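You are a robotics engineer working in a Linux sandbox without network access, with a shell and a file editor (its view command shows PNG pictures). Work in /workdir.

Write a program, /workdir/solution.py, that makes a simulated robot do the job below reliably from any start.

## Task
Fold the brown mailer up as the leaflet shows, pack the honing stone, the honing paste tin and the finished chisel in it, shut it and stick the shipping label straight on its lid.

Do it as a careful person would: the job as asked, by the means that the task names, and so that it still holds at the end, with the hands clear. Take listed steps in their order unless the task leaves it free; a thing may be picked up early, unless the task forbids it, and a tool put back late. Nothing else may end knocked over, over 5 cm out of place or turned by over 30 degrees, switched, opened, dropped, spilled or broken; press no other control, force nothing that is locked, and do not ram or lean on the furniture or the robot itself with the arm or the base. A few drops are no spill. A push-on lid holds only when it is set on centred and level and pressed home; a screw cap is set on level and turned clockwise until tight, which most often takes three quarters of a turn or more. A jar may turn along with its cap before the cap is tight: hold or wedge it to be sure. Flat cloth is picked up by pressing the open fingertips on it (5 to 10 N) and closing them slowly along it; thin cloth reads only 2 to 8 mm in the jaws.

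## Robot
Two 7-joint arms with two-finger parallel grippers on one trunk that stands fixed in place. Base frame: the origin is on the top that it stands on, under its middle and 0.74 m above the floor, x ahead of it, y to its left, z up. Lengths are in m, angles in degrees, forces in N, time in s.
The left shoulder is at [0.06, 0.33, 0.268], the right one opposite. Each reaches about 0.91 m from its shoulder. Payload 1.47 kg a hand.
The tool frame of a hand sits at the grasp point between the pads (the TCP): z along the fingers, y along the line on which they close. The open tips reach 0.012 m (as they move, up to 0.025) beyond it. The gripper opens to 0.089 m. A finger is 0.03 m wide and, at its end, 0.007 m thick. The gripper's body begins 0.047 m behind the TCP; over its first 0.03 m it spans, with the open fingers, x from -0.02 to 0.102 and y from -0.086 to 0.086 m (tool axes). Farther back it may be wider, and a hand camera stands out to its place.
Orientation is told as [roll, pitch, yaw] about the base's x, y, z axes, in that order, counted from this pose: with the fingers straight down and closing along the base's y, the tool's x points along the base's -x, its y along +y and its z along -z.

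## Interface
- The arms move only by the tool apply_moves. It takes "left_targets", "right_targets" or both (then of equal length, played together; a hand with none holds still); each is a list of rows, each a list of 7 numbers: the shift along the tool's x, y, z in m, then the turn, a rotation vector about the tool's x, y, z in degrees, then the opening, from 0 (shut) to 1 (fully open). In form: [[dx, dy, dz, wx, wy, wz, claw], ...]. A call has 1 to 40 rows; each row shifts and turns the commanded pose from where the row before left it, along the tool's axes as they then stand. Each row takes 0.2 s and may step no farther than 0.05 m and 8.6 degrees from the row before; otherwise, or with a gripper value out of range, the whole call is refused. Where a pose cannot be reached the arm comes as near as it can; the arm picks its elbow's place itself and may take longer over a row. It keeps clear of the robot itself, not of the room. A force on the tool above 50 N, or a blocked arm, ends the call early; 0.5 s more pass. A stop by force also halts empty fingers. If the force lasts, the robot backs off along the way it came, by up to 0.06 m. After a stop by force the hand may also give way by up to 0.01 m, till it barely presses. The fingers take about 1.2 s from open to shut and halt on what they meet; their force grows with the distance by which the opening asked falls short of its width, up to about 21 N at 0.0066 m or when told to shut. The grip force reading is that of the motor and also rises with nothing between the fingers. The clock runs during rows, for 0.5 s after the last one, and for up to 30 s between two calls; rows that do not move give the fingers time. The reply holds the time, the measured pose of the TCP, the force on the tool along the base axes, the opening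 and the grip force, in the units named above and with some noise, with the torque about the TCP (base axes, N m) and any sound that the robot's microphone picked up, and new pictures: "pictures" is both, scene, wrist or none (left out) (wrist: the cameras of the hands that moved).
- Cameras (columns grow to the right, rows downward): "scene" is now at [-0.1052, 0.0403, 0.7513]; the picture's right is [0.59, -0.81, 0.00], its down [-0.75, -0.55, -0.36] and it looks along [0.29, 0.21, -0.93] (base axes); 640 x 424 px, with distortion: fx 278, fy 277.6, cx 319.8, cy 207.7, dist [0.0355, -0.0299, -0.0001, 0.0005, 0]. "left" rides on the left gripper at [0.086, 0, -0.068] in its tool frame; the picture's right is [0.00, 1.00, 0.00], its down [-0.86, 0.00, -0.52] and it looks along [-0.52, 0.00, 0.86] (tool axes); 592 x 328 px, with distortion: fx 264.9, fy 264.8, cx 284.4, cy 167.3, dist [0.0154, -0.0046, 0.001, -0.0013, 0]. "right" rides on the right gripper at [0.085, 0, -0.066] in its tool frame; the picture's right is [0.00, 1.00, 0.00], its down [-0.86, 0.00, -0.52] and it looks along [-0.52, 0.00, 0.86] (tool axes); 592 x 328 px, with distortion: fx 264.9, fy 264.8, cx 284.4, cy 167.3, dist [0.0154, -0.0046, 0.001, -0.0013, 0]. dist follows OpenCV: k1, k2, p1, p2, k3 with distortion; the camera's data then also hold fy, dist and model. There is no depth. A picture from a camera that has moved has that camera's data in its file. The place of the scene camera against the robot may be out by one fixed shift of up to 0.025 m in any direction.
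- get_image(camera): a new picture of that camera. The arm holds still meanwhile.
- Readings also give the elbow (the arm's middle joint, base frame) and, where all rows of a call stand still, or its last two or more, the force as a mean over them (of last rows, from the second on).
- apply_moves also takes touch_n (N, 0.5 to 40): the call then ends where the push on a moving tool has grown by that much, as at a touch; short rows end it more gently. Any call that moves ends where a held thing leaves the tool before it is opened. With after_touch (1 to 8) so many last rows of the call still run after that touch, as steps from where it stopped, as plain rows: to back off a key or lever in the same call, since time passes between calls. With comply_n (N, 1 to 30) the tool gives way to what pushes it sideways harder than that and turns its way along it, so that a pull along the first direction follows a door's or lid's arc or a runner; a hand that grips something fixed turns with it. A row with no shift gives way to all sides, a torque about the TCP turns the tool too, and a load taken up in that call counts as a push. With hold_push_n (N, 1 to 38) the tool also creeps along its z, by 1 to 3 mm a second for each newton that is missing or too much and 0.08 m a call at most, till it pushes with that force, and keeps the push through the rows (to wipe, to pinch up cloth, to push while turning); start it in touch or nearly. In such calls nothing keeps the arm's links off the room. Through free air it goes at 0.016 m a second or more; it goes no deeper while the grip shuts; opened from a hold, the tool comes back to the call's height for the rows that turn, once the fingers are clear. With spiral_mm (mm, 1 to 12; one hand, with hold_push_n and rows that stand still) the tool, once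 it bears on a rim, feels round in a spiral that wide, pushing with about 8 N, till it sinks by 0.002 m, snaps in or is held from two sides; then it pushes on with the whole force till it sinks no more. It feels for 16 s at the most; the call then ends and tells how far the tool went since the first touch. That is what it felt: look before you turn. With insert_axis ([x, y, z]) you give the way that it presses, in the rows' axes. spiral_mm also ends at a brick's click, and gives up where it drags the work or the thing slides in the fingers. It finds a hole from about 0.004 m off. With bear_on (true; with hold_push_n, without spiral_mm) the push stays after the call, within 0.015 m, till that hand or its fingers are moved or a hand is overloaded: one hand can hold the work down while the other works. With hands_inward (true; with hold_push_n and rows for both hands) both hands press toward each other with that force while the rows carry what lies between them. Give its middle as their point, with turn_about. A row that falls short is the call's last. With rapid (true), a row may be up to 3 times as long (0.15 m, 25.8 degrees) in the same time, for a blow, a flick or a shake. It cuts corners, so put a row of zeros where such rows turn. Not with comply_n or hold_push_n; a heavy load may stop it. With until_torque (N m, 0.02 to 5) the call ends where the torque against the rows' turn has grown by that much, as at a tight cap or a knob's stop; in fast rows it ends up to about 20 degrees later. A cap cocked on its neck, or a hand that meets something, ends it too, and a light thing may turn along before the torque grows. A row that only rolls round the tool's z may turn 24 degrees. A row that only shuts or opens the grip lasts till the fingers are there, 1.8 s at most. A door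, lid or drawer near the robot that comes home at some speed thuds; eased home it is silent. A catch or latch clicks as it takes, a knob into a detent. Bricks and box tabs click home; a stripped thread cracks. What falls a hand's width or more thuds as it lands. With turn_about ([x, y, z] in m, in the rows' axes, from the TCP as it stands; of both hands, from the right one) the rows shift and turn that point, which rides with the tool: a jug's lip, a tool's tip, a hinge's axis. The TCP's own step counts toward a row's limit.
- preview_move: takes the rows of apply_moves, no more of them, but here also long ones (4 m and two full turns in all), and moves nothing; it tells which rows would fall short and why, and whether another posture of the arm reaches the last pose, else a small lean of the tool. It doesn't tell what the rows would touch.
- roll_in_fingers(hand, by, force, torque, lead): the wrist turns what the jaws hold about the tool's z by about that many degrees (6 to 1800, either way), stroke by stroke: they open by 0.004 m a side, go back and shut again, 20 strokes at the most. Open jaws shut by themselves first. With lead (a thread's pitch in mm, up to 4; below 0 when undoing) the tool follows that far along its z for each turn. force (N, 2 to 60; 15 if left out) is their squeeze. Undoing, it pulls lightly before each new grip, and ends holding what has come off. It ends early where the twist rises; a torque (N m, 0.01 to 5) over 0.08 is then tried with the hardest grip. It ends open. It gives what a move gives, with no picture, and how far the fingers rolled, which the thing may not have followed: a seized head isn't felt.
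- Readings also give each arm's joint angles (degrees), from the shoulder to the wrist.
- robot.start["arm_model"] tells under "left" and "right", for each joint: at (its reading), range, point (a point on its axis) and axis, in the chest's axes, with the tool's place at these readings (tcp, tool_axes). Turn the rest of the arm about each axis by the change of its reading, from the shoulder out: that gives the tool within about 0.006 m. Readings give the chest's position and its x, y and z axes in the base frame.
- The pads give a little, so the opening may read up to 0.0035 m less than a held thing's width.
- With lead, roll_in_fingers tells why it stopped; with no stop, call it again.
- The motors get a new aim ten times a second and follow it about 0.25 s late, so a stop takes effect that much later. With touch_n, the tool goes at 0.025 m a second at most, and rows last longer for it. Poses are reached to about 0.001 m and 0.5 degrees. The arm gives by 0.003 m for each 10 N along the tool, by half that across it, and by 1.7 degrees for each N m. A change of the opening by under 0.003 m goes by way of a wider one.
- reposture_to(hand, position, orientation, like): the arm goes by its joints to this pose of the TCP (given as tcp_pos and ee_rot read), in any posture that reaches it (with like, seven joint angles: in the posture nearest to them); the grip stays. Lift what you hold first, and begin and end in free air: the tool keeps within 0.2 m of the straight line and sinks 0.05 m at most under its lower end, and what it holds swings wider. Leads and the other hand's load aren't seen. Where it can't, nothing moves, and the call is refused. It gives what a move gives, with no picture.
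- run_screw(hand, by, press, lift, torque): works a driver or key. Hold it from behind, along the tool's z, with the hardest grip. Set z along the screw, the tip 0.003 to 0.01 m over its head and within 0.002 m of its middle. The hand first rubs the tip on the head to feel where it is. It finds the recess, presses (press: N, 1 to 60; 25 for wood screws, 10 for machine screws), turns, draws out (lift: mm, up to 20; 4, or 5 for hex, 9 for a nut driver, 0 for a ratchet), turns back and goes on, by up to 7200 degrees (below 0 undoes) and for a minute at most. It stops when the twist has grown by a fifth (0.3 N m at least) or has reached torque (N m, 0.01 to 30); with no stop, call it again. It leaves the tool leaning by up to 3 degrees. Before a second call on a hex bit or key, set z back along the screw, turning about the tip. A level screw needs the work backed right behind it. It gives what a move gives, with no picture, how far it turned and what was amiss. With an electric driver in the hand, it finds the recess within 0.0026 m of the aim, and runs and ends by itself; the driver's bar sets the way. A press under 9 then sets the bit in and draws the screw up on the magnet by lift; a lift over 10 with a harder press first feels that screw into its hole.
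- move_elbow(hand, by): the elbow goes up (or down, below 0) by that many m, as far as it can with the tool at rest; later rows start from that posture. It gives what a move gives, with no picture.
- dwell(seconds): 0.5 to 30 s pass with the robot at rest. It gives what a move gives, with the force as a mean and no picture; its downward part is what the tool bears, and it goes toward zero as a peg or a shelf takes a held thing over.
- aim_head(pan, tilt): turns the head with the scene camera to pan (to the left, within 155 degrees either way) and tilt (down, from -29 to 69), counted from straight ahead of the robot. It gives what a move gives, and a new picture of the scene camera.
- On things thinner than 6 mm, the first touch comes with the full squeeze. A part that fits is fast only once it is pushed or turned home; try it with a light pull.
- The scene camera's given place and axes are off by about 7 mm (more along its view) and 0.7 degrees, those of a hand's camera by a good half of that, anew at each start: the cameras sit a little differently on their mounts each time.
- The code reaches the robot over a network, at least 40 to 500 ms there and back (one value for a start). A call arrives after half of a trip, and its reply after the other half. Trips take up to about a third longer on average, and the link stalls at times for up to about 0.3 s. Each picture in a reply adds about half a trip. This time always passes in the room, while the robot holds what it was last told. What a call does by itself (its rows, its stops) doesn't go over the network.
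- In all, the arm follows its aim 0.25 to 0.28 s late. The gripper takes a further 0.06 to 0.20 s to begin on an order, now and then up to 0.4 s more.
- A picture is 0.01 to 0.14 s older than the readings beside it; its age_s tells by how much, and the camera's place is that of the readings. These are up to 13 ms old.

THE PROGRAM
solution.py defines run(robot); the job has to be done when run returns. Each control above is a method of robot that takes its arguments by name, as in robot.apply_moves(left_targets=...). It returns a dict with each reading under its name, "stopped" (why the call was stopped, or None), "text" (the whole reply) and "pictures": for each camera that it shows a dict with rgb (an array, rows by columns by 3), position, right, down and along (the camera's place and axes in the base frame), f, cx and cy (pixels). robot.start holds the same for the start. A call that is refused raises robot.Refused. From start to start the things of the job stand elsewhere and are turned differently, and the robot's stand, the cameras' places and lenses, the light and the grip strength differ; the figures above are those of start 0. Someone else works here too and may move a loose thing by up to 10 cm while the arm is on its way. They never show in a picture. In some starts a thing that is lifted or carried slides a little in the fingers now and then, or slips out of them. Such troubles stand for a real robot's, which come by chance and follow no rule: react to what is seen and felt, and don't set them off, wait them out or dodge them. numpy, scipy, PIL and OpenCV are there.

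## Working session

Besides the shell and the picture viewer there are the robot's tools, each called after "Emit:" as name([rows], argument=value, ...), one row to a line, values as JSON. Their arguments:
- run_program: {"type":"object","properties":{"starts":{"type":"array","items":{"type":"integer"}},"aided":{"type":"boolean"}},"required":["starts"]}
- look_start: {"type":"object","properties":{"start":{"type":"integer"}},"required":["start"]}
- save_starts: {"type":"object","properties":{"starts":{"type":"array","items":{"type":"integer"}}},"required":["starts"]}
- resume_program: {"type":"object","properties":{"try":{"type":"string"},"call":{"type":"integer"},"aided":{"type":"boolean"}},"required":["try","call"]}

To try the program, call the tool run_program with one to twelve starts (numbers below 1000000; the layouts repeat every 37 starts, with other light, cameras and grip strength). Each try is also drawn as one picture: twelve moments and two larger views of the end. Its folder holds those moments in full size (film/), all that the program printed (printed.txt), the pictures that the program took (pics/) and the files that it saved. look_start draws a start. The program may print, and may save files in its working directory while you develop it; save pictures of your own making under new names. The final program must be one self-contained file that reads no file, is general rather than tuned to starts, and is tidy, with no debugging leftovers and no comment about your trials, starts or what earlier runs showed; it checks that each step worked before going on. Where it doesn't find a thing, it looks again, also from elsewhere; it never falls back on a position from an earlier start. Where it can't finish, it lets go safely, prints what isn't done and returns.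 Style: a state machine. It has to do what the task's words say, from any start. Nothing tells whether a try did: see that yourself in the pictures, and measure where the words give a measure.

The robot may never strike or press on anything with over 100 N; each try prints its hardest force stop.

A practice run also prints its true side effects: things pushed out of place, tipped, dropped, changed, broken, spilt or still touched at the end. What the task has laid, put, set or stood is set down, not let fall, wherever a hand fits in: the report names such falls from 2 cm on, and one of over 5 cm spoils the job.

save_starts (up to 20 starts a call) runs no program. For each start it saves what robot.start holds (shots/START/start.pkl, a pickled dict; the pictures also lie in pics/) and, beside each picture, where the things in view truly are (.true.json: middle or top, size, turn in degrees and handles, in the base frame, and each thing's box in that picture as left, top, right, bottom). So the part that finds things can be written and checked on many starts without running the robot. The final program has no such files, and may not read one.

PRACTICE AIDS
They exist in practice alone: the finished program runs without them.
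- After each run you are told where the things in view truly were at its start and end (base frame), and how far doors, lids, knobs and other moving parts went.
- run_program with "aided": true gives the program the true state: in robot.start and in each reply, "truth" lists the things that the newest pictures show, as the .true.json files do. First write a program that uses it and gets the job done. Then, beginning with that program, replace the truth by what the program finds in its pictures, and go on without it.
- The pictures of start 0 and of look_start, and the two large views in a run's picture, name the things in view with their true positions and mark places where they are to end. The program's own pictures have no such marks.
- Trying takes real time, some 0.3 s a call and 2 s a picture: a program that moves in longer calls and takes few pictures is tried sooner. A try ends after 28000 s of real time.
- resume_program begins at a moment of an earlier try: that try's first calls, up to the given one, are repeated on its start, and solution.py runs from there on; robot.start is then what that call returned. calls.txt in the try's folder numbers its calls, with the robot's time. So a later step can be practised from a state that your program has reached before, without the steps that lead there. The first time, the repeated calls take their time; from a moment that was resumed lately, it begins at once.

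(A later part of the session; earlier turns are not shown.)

```bash
cd /workdir; ls; wc -l src/*.py; free -m
```

```text
__pycache__
dev.py
kin.py
lib0.py
lib1.py
pdata.py
pics
runs
shots
solution.py
src
start0
state
tools
v
   144 src/a_core.py
   139 src/ab_arm.py
   283 src/ac_rig.py
   125 src/b_mailer.py
   349 src/bb_vision.py
    87 src/bc_things.py
   185 src/c_paths.py
    95 src/d_handling.py
   248 src/e_fold.py
   171 src/f_room.py
   236 src/g_pack.py
   125 src/h_label.py
   149 src/i_seeing.py
   119 src/k_job.py
  2455 total
               total        used        free      shared  buff/cache   available
Mem:            3987         349        3592          13         269        3637
Swap:              0           0           0
```

```bash
cd /workdir; cat src/a_core.py src/ab_arm.py src/ac_rig.py
```

```text
import re

import cv2
import numpy as np
from scipy import ndimage, optimize, spatial
from scipy.spatial.transform import Rotation

HANDS = ("left", "right")
EX, EY, UP = np.eye(3)
SPAN = 0.089                        # full opening of a gripper
HOME_AXES = np.diag([-1.0, 1.0, -1.0])
SHOULDER = {"left": np.array([0.06, 0.33, 0.268]), "right": np.array([0.06, -0.33, 0.268])}
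STILL = [(None,)]                   # a waypoint that stays where it is


class Failed(Exception):
    """A step could not be done, or its check showed that it did not work."""


class NoWay(Failed):
    """No free way was found for a hand."""


# ---------------------------------------------------------------- geometry

def vec(*values):
    return np.array(values, float)


def unit(v):
    return np.asarray(v, float) / np.linalg.norm(v)


def turn(axis, degrees):
    return Rotation.from_rotvec(np.radians(degrees) * unit(axis)).as_matrix()


def sin(degrees):
    return np.sin(np.radians(degrees))


def cos(degrees):
    return np.cos(np.radians(degrees))


def heading(v):
    return float(np.degrees(np.arctan2(v[1], v[0])))


def wrap(degrees, period=360.0):
    return (degrees + period / 2) % period - period / 2


def angle_between(a, b):
    return np.degrees(Rotation.from_matrix(a.T @ b).magnitude())


def keyframes(table, count):
    """Evenly spaced rows between the rows of a table."""
    table = np.array(table, float)
    at = np.linspace(0, len(table) - 1, count)
    return np.stack([np.interp(at, np.arange(len(table)), column) for column in table.T], 1)


def level(degrees):
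    """The level direction with that heading."""
    return vec(cos(degrees), sin(degrees), 0)


def framed(x, z):
    return np.stack([x, np.cross(z, x), z], 1)


def tool_axes(camera_side, lean_to=None, lean=0.0):
    """Fingers down, camera toward camera_side, then the wrist leaned toward lean_to."""
    axes = framed(level(heading(camera_side)), -UP)
    return axes if lean_to is None else turn(np.cross(UP, lean_to), lean) @ axes


def tip_reach(grip):
    """How far the fingertips stand beyond the TCP at this opening."""
    return np.interp(grip, [0, .12, .25, .38, .5, .62, .75, .88, 1],
                     [24.3, 24.9, 25.1, 24.8, 23.8, 22.1, 19.6, 16.2, 12.3]) / 1000


def tip_offset(axes, grip, side=None):
    """From the TCP to midway between the tips, or to the pad's end of the finger that lies toward side."""
    across = 0.0 if side is None else np.sign(axes[:, 1] @ side) * grip * SPAN / 2
    return axes @ vec(0, across, tip_reach(grip))


def tip_at(point, axes, grip, side=None):
    """The waypoint that puts that tip at point."""
    return point - tip_offset(axes, grip, side), axes, grip


def moved(waypoint, by):
    return waypoint[0] + by, *waypoint[1:]


def backed(waypoint, by):
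    """That waypoint, drawn back along the fingers."""
    return moved(waypoint, -by * waypoint[1][:, 2])


def turned(waypoint, pivot, rotation):
    return pivot + rotation @ (waypoint[0] - pivot), rotation @ waypoint[1], *waypoint[2:]


def view(target, bearing, distance, slant):
    """The waypoint at which a hand's camera looks at target from that bearing, slant degrees off the vertical."""
    axes = tool_axes(level(bearing), level(bearing), slant - 31)
    eye = target + distance * (sin(slant) * level(bearing) + cos(slant) * UP)
    return eye - axes @ vec(0.086, 0, -0.068), axes, None


def parked(hand):
    """Well out to its side, a hand looks down on that part of the table."""
    return view(vec(0.2, 0.48 * side_of(hand), 0), 25 * side_of(hand), 0.46, 38)


def hand_points(grip):
    """Points on the fingers and the body of a hand, in its tool frame."""
    half, reach = grip * SPAN * 500, tip_reach(grip) * 1000
    finger = [(x, half + y, s) for x in (-15, -5, 5, 15) for y in (0, 6) for s in range(0, 39, 2)]
    back = [(half + 13, s) for s in range(8, 49, 2)] + [(half + 13 + 3.5 * k, 48 + k) for k in range(1, 11)]
    finger += [(x, y, s) for x in (-7, 7) for y, s in back + [(half + 48, 65), (half + 48, 72)]]
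    points = [(x, side * y, reach - s) for x, y, s in finger for side in (1, -1)]
    for xs, y, zs in (((-28, 37), 52, (-46, -156)), ((-55, -30), 18, (-81, -118)), ((72, 115), 20, (-64, -101))):
        points += [(x, across, z) for x in np.linspace(*xs, 4) for across in np.linspace(-y, y, 5) for z in np.linspace(*zs, 6)]
    return np.array(points) / 1000


def other(hand):
    return "right" if hand == "left" else "left"


def side_of(hand):
    return 1 if hand == "left" else -1


def near_hand(side):
    """The hand on that side of the mailer."""
    return "left" if side > 0 else "right"


# ---------------------------------------------------------------- the arms

def column(x, y, radius, top):
    return np.array([(x + radius * cos(a), y + radius * sin(a), z)
                     for a in range(0, 360, 30) for z in np.arange(0, top, 0.025)])


TRUNK = np.vstack([column(-0.014, 0, 0.055, 0.6)] + [column(*SHOULDER[hand][:2], 0.063, 0.33) for hand in HANDS])
LEAFLET = np.array([(-0.52 - 0.4 * z, y, z) for y in np.arange(-0.5, 0.51, 0.04) for z in np.arange(0, 0.3, 0.04)])
BACK_PANEL = -0.71                  # these two are counted from the table's front edge
HAND_BALLS, UPPER_ARM_BALLS = 16, 6


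def trunk_gap(points):
    """How far points are from the feet of the mast and the arms, as seen from above."""
    feet = np.array([(-0.014, 0, 0.055), (*SHOULDER["left"][:2], 0.063), (*SHOULDER["right"][:2], 0.063)])
    return (np.linalg.norm(points[..., None, :2] - feet[:, :2], axis=-1) - feet[:, 2]).min(-1)


def hand_balls(grip):
    """Balls that enclose a hand: centre in its tool frame and radius."""
    half = grip * SPAN / 2
    pairs = [(0, half + 0.004, 0.012, 0.017), (0, half + 0.009, -0.015, 0.017), (0, half + 0.035, -0.045, 0.02),
             (0, 0.022, -0.07, 0.038), (0, 0.018, -0.125, 0.04)]
    return np.array(pairs + [(x, -y, z, r) for x, y, z, r in pairs]
                    + [(-0.04, 0, -0.1, 0.027), (0.094, 0, -0.082, 0.03), (0.06, 0, -0.105, 0.015),
                       (0, 0, -0.175, 0.045), (0, 0, -0.225, 0.045), (0, 0, -0.262, 0.045)])


def balls_gap(first, second):
    """The least distance between two sets of balls, each (centres, radii), for every posture."""
    apart = np.linalg.norm(first[0][..., :, None, :] - second[0][..., None, :, :], axis=-1)
    return (apart - first[1][:, None] - second[1]).min((-2, -1))


class Arm:
    """The joints of one arm, from the robot's model of it. Angles are in radians, many postures at a time."""

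    def __init__(self, hand, start):
        model, chest = start["arm_model"][hand], vec(*start["chest position"])
        self.hand, self.zero, self.limits = hand, np.radians(model["at"]), np.radians(model["range"])
        self.points, self.directions = np.array(model["point"]) + chest, np.array([unit(axis) for axis in model["axis"]])
        self.tcp, self.axes = np.array(model["tcp"]) + chest, np.array(model["tool_axes"]).T
        self.crosses = np.array([np.cross(np.eye(3), axis) for axis in self.directions])

    def chain(self, joints):
        """The tool's place and axes, and a point and the direction of each joint's axis."""
        change = (joints - self.zero)[..., None, None]
        turns = np.eye(3) + np.sin(change) * self.crosses + (1 - np.cos(change)) * (self.crosses @ self.crosses)
        points, directions = np.empty((2, len(joints), 7, 3))
        rotation, shift = np.eye(3), 0
        for k in range(7):
            points[:, k], directions[:, k] = rotation @ self.points[k] + shift, rotation @ self.directions[k]
            rotation = rotation @ turns[:, k]
            shift = points[:, k] - rotation @ self.points[k]
        return rotation @ self.tcp + shift, rotation @ self.axes, points, directions

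    def step(self, joints, positions, axes, free):
        """The least change of the joints toward these poses, as the robot picks it, and how far off they were."""
        at, now, points, directions = self.chain(joints)
        error = np.hstack([positions - at, 0.15 * np.cross(now, axes, axis=-2).sum(-1)])
        jacobian = np.concatenate([np.cross(directions, at[:, None] - points), 0.3 * directions], 2) * np.asarray(free)[..., None]
        change = (jacobian @ np.linalg.solve(jacobian.transpose(0, 2, 1) @ jacobian + 1e-4 * np.eye(6), error[..., None]))[..., 0]
        return change / np.maximum(1, np.abs(change).max(1, keepdims=True) / 0.5), np.linalg.norm(error, axis=1)

    def follow(self, joints, poses):
        """From each of these postures: it and those that the arm goes through on the poses, and which poses it reaches."""
        postures, reached = [joints], []
        for position, axes, *_ in poses:
            for _ in range(8):
                change, off = self.step(joints, position[None], axes[None], np.ones(7))
                free = (joints + change > self.limits[:, 0]) & (joints + change < self.limits[:, 1])
                if not free.all():
                    change = self.step(joints, position[None], axes[None], free)[0]
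                joints = np.clip(joints + change, *self.limits.T)
                if off.max() < 0.004:
                    break
            postures.append(joints)
            reached.append(off < 0.004)
        return np.stack(postures, 1), np.stack(reached, 1)

    def natural(self, positions, axes, swivel=0.0):
        """The elbow-up postures for these poses, with the upper arm turned by swivel, and how far each falls short."""
        knees = positions - 0.247 * axes[..., 2] - SHOULDER[self.hand]
        joints = np.tile(np.radians(vec(0, -10, 0, 120, 0, 70, 0)), (len(positions), 1))
        joints[:, 2] = np.radians(swivel)
        joints[:, 0] = np.arctan2(knees[:, 1], knees[:, 0]) * self.directions[0, 2] - joints[:, 2]
        for _ in range(12):
            _, now, _, directions = self.chain(joints)
            joints[:, 6] += np.arctan2((np.cross(now, axes, axis=-2).sum(-1) * directions[:, 6]).sum(1),
                                       (now * axes)[..., :2].sum((1, 2)))
            change, off = self.step(joints, positions, axes, vec(1, 1, 0, 1, 1, 1, 1))
            joints += change
            joints[:, :6] = np.clip(joints[:, :6], *self.limits[:6].T)
        joints[:, 6] = wrap(joints[:, 6], 2 * np.pi)
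        return joints, off

    def sample(self, ends, count):
        """Postures with the hand somewhere about and above its places in these two, the nearer ones first."""
        chance, (places, axes) = np.random.default_rng(0), self.chain(ends)[:2]
        scatter, part = np.linspace(0.3, 1, count)[:, None], np.clip(chance.uniform(-0.6, 1.6, (count, 1)), 0, 1)
        places = places[0] + (places[1] - places[0]) * part + scatter * chance.normal((0.04, 0, 0.08), 0.13, (count, 3))
        places[:, 2] = np.clip(places[:, 2], 0.06, 0.4)
        leans = Rotation.from_rotvec(scatter * chance.normal(0, 0.3, (count, 3))).as_matrix()
        joints = self.natural(places, leans @ axes[part[:, 0].round().astype(int)], chance.normal(0, 15, count))[0]
        joints[:, 6] = np.interp(chance.uniform(-0.7, 1.7, count), (0, 1), ends[:, 6])
        return joints

    def stops(self, first, last):
        """The postures to stop at on the straight way, so that the hand's path bows little between them."""
        places = self.chain(np.linspace(first, last, 12))[0]
        bow = np.linalg.norm(places - np.linspace(places[0], places[-1], 12), axis=1).max()
        if bow < 0.14 and places[:, 2].min() > places[[0, -1], 2].min() - 0.03:
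            return [last]
        return self.stops(first, (first + last) / 2) + self.stops((first + last) / 2, last)

    def balls(self, joints, grip):
        """Balls (centres, radii) that enclose the hand, then the arm from its wrist up to its shoulder."""
        at, axes, points, directions = self.chain(joints)
        shoulder, arm_end, elbow, wrist = points[:, 1], points[:, 2], points[:, 3], points[:, 4]
        forearm, aside = side_of(self.hand) * directions[:, 4], side_of(self.hand) * directions[:, 5]
        links = [(wrist, 0.05), (wrist + 0.05 * aside, 0.042), (wrist + 0.05 * aside + 0.07 * forearm, 0.035)]
        links += [(wrist + back * forearm, 0.05) for back in (0.14, 0.21, 0.27, 0.33)]
        links += [(elbow + side * 0.045 * directions[:, 3], 0.06) for side in (1, -1)]
        links += [(shoulder + (arm_end - shoulder) * part, 0.06) for part in (0.8, 0.55, 0.3)]
        links += [(shoulder + side * 0.055 * directions[:, 1], 0.06) for side in (1, -1)]
        links += [(shoulder + (arm_end - shoulder) * 0.25 - side_of(self.hand) * 0.07 * directions[:, 1], 0.05)]
        hand = hand_balls(grip)
        centres = np.concatenate([at[:, None] + hand[:, :3] @ axes.transpose(0, 2, 1), np.stack([c for c, _ in links], 1)], 1)
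        return centres, np.r_[hand[:, 3], [radius for _, radius in links]]

    def ease(self, joints, balls, edge):
        """How far postures are from the back panel and the table, from folding up the arm and from its stops."""
        centres, radii = balls[0][:, HAND_BALLS:], balls[1][HAND_BALLS:]
        stops = np.minimum(joints - self.limits[:, 0], self.limits[:, 1] - joints).min(1)
        return np.min([(centres[..., 0] - radii).min(1) - edge - BACK_PANEL, (centres[..., 2] - radii).min(1) - 0.04,
                       np.linalg.norm(centres[:, 0] - SHOULDER[self.hand], axis=1) - 0.15, 0.25 * stops - 0.01], axis=0)


# ---------------------------------------------------------------- moving

MARGINS = vec(0.035, 0.02, 0.018, 0.0)          # that an arm keeps in free air: see Rig.gaps
JOINT_WEIGHTS = vec(30, 30, 20, 25, 15, 15, 6)   # steps to the radian, when a way is looked over
LEAST_GAPS = vec(-0.012, -1, -0.018, -0.02)     # and at its work; the balls are larger than the arm


def rows_of(start, waypoints, step, swing):
    """One pose per row. A waypoint is (position, axes, grip); what is left out or None stays."""
    (position, axes, grip), poses = start, []
    for waypoint in waypoints:
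        given = (*waypoint, None, None)[:3]
        goal, goal_axes, grip = (old if new is None else new for new, old in zip(given, (position, axes, grip)))
        spin = Rotation.from_matrix(axes.T @ goal_axes).as_rotvec()
        rows = max(np.linalg.norm(goal - position) / step, np.degrees(np.linalg.norm(spin)) / swing)
        rows = max(1, int(np.ceil(rows - 1e-6)))
        for part in np.arange(1, rows + 1) / rows:
            poses.append((position + (goal - position) * part, axes @ Rotation.from_rotvec(spin * part).as_matrix(), grip))
        position, axes = goal, goal_axes
    return poses


class Rig:
    """The robot, with the commanded pose of each hand kept in the base frame."""

    def __init__(self, robot):
        self.robot = robot
        self.reply = robot.start
        self.arms = {hand: Arm(hand, robot.start) for hand in HANDS}
        self.aim, self.grip = {}, {}
        self.loaded = set()         # hands whose commanded pose has crept away in a force-controlled move
        self.load = {hand: np.zeros((0, 3)) for hand in HANDS}      # points of what a hand carries, in its tool frame
        self.edge = 0.5             # of the table, ahead of the robot
        self.keep_off()
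        for hand in HANDS:
            self.resync(hand)
            self.grip[hand] = float(np.clip(self.width(hand) / SPAN, 0, 1))

    def call(self, name, **arguments):
        self.reply = {**self.reply, **getattr(self.robot, name)(**arguments)}
        return self.reply

    def pose(self, hand):
        axes = Rotation.from_euler("xyz", self.reply[hand + "_ee_rot"], degrees=True).as_matrix()
        return vec(*self.reply[hand + "_tcp_pos"]), axes @ HOME_AXES

    def joints(self, hand):
        return np.radians(self.reply[hand + "_joint angles"])

    def balls(self, hand):
        return self.arms[hand].balls(self.joints(hand)[None], self.width(hand) / SPAN)

    def width(self, hand):
        return self.reply[hand + "_gripper_width"]

    def force(self, hand):
        return vec(*self.reply[hand + "_wrist_force"])

    def tip(self, hand, side=None):
        position, axes = self.pose(hand)
        return position + tip_offset(axes, self.width(hand) / SPAN, side)

    def resync(self, hand):
        self.aim[hand] = self.pose(hand)

    def play(self, paths, step=0.045, swing=8.4, carrying=False, **options):
        """Runs waypoints for one or both hands. Returns why the move ended early, or None.
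        Card that slips off the fingers ends it only when they are carrying."""
        plans = {hand: rows_of((*self.aim[hand], self.grip[hand]), path, step, swing) for hand, path in paths.items()}
        length = max(len(plan) for plan in plans.values())
        for hand, plan in plans.items():
            self.check(hand, plan)
        for plan in plans.values():
            plan += plan[-1:] * (length - len(plan))
        for first in range(0, length, 40):
            targets = {}
            for hand, plan in plans.items():
                rows = targets[hand + "_targets"] = []
                for goal, goal_axes, grip in plan[first:first + 40]:
                    position, axes = self.aim[hand]
                    spin = np.degrees(Rotation.from_matrix(axes.T @ goal_axes).as_rotvec())
                    rows.append([float(v) for v in (*(axes.T @ (goal - position)), *spin, grip)])
                    self.aim[hand], self.grip[hand] = (goal, goal_axes), grip
            reply = self.call("apply_moves", **targets, **options)
            short = np.array(re.findall(r"short by ([\d.]+) m and ([\d.]+) degrees", reply["text"]), float).reshape(-1, 2)
            reason = reply["stopped"] or ("out of reach" if (short > (0.006, 6)).any() else None)
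            for hand in plans:
                if "hold_push_n" in options:
                    self.loaded.add(hand)
                if reason or len(short) or hand in self.loaded:
                    self.resync(hand)
                if "hold_push_n" not in options:
                    self.loaded.discard(hand)
            if reason and "held thing left" in reason and not carrying:
                row = re.search(r"row (\d+)", reason)
                rest = first + int(row[1]) - 1 if row else min(first + 40, length) - 1
                return self.play({hand: plan[rest:] for hand, plan in plans.items()}, step, swing, **options)
            if reason:
                return reason
        return None

    def check(self, hand, poses):
        """Refuses poses on which the arm would come to harm."""
        postures, reached = self.arms[hand].follow(self.joints(hand)[None], poses)
        if not reached.all():
            raise NoWay("a pose is out of the " + hand + " arm's reach")
        gaps = self.gaps(hand, postures[0], poses[-1][2])
        if (gaps.min(0) < np.minimum(gaps[0] - 0.004, LEAST_GAPS)).any():
            self.why = gaps[0], gaps.min(0)  #DEBUG
            raise NoWay("the " + hand + " arm has no room for a move")

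    def together(self, paths, **options):
        """As play, where nothing but a touch that was asked for may end the move. Tells whether one did."""
        reason = self.play(paths, **options)
        if reason and "changed by as much as was asked" not in reason:
            raise Failed("a move ended early: " + reason)
        return bool(reason)

    def move(self, hand, waypoints, **options):
        return self.together({hand: waypoints}, **options)

    def shift(self, hand, by, grip=None, **options):
        return self.move(hand, [(self.aim[hand][0] + by, None, grip)], **options)

    def set_grip(self, hand, grip):
        return self.move(hand, [(None, None, grip)])

    def withdraw(self, hand, by):
        """Draws a hand back along its fingers, or as nearly so as the arm can."""
        back = -self.aim[hand][1][:, 2]
        for direction, part in ((back, 1), (back + UP, 1), (UP, 1), (back, 0.5), (UP, 0.5)):
            try:
                return self.shift(hand, part * by * unit(direction))
            except NoWay:
                continue
        return None

    def travel(self, hand, goal, then=(), carrying=False):
        """Brings a hand to goal through free air, in a posture from which it can go on along the waypoints then."""
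        start = (*self.aim[hand], self.grip[hand])
        goal = rows_of(start, [goal], 9, 360)[-1]
        lifted, first = self.clear_of(hand, self.joints(hand), start)
        for posture in self.postures_for(hand, goal, then):
            hover, last = self.clear_of(hand, posture, goal)
            way = (carrying and self.way_between(hand, first, last, self.edge - 0.015)) or self.way_between(hand, first, last)
            if way is not None:
                break
        else:
            raise NoWay("no free way was found for the " + hand + " hand")
        if lifted is not start:
            self.move(hand, [lifted], carrying=carrying)
        way = np.vstack([self.arms[hand].stops(a, b) for a, b in zip(way, way[1:])])
        places, axes = self.arms[hand].chain(way)[:2]
        places[-1], axes[-1] = hover[:2]
        for posture, pose in zip(way, zip(places, axes)):
            self.swing(hand, posture, pose, carrying)
        if hover is not goal or goal[2] != start[2]:
            self.move(hand, [hover, goal], carrying=carrying)

    def swing(self, hand, posture, pose, carrying):
        """Goes straight to a posture, joint by joint."""
        orientation = Rotation.from_matrix(pose[1] @ HOME_AXES).as_euler("xyz", degrees=True)
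        for _ in range(2):
            try:
                reason = self.call("reposture_to", hand=hand, position=pose[0].tolist(), orientation=orientation.tolist(),
                                   like=np.degrees(posture).tolist())["stopped"]
            except self.robot.Refused as refusal:
                raise NoWay("the " + hand + " arm refused a move: " + str(refusal)) from None
            self.loaded.discard(hand)
            self.aim[hand] = self.pose(hand) if reason else pose
            if not reason:
                return
            if carrying or "held thing left" not in reason:
                break
        raise Failed("a move ended early: " + reason)

    def postures_for(self, hand, goal, then):
        """The postures in which the arm can take a pose and the waypoints after it; the roomiest first."""
        arm, swivels = self.arms[hand], vec(0, 25, -25, 50, -50)
        joints, off = arm.natural(np.tile(goal[0], (5, 1)), np.tile(goal[1], (5, 1, 1)), swivels)
        postures, reached = arm.follow(joints, [goal] + rows_of(goal, then, 0.06, 15))
        gaps = np.array([self.gaps(hand, row[1:], goal[2]).min(0) for row in postures])
        room = np.minimum(gaps - MARGINS, 0.02)[:, [0, 2, 3]].sum(1) - 0.0001 * np.abs(swivels)
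        fit = reached.all(1) & (off < 0.003) & (gaps >= LEAST_GAPS + 0.004).all(1)
        return [postures[k, 1] for k in np.argsort(-room) if fit[k]][:2]

    def clear_of(self, hand, posture, pose):
        """The nearest pose above or behind this one in which the hand has room all round, and its posture."""
        options = []
        for direction in (UP, -pose[1][:, 2], unit(UP + 2 * side_of(hand) * EY)):
            poses = [pose] + [(pose[0] + by * direction, *pose[1:]) for by in np.arange(0.015, 0.22, 0.015)]
            (postures,), (reached,) = self.arms[hand].follow(posture[None], poses)
            gaps = np.minimum(*(self.gaps(hand, postures[1:], grip) for grip in (pose[2], self.grip[hand])))
            fit = np.logical_and.accumulate(reached & (gaps >= np.minimum(gaps[0] - 0.002, LEAST_GAPS + 0.004)).all(1))
            room = np.where(fit, np.minimum(gaps - MARGINS, 0.005) @ vec(0.5, 1, 0.5, 0) - 0.0004 * np.arange(len(gaps)), -1)
            end = room.argmax()
            options.append((room[end] + 3 * gaps[:end + 1, 1].min(), poses[end], postures[end + 1]))
        return max(options, key=lambda option: option[0])[1:]

    def way_between(self, hand, first, last, bound=np.inf):
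        """Postures from first to last, with room for the arm on the straight way from each to the next, and with the
        hand no farther ahead than bound; or None. Trees of such ways are grown from both ends till they meet."""
        arm, ends = self.arms[hand], np.array([first, last])
        end_places, end_gaps = arm.chain(ends)[0], self.gaps(hand, ends, self.grip[hand])

        def farthest(a, b):
            """How far the arm gets on the way from a to b."""
            postures = np.linspace(a, b, int(np.abs(b - a) @ JOINT_WEIGHTS) + 3)
            places = arm.chain(postures)[0]
            away = 0.15 * np.linalg.norm(places[:, None] - end_places, axis=2)
            needed = np.minimum(MARGINS, (end_gaps - 0.005 + away[..., None]).min(1))
            free = (self.gaps(hand, postures, self.grip[hand]) >= needed).all(1)
            free &= places[:, 0] < max(bound, end_places[:, 0].max() + 0.01)
            return b if free.all() else postures[max(0, free.argmin() - 3)]

        def grow(tree, toward):
            branch = tree[np.linalg.norm((np.array([way[-1] for way in tree]) - toward) * JOINT_WEIGHTS, axis=1).argmin()]
            end = farthest(branch[-1], toward)
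            if np.abs(end - branch[-1]).max() < 0.05 and end is not toward:
                return branch
            tree.append(branch + [end])
            return tree[-1]

        if farthest(first, last) is last:
            return [first, last]
        trees = [[first]], [[last]]
        for number, posture in enumerate(arm.sample(ends, 400)):
            way = grow(trees[number % 2], posture)
            rest = grow(trees[1 - number % 2], way[-1])
            if rest[-1] is way[-1]:
                way = (way + rest[-2::-1])[::-1 if number % 2 else 1]
                for at in range(len(way)):
                    seen = (k for k in range(len(way) - 1, at + 1, -1) if farthest(way[at], way[k]) is way[k])
                    del way[at + 1:next(seen, at + 1)]
                return way
        return None

    def lift_elbow(self, hand):
        """Brings up an elbow that has sunk to one side, while the hand stays."""
        arm, (position, axes) = self.arms[hand], self.pose(hand)
        postures = np.vstack([self.joints(hand), arm.natural(position[None], axes[None])[0]])
        sunk = np.diff(arm.chain(postures)[2][:, 3, 2])[0]
        gaps = self.gaps(hand, postures, self.grip[hand])
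        if sunk > 0.008 and (gaps[1] > np.minimum(gaps[0], MARGINS) - 0.002).all():
            self.call("move_elbow", hand=hand, by=float(sunk))

    def gaps(self, hand, postures, grip):
        """For each posture, as in MARGINS: the arm's distance from the other one, the hand's and the arm's from what
        stands about, and its ease."""
        arm = self.arms[hand]
        centres, radii = balls = arm.balls(postures, grip)
        places, axes = arm.chain(postures)[:2]
        centres = np.concatenate([places[:, None] + self.load[hand] @ axes.transpose(0, 2, 1), centres], 1)
        radii, split = np.r_[np.full(len(self.load[hand]), 0.015), radii], len(self.load[hand]) + HAND_BALLS
        about = self.obstacles.query(centres[:, :-UPPER_ARM_BALLS], distance_upper_bound=0.15)[0]
        about = np.minimum(about, centres[:, :-UPPER_ARM_BALLS, 2]) - radii[:-UPPER_ARM_BALLS]
        return np.stack([balls_gap((centres, radii), self.balls(other(hand))), about[:, :split].min(1), about[:, split:].min(1),
                         arm.ease(postures, balls, self.edge)], 1)

    def surroundings(self, *point_sets):
        return spatial.cKDTree(np.vstack([TRUNK, LEAFLET + self.edge * EX, *point_sets]))

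    def keep_off(self, *point_sets):
        self.obstacles = self.surroundings(*point_sets)

    def push(self, hand, waypoints, direction, force, **options):
        """Runs waypoints while the hand keeps up a force along direction."""
        axis = [float(v) for v in self.aim[hand][1].T @ unit(direction)]
        return self.move(hand, waypoints, hold_push_n=force, insert_axis=axis, **options)

    def press(self, hand, force, bias=0.0):
        """From just above a surface: down to the touch, then a push that lasts while the other hand works.
        The arm pushes askew at first; that is taken out, but for the sideways force bias."""
        if not self.shift(hand, -0.03 * UP, touch_n=4, step=0.005):
            raise Failed("nothing was felt under the holding hand")
        for part in (0.55, 1):
            self.push(hand, STILL * 3, -UP, part * force, bear_on=True)
        for _ in range(2):
            askew = self.force(hand) * vec(1, 1, 0) + bias
            if np.linalg.norm(askew) > 2:
                self.push(hand, [(self.aim[hand][0] + 0.00055 * askew,)] + STILL * 2, -UP, force, bear_on=True)
```

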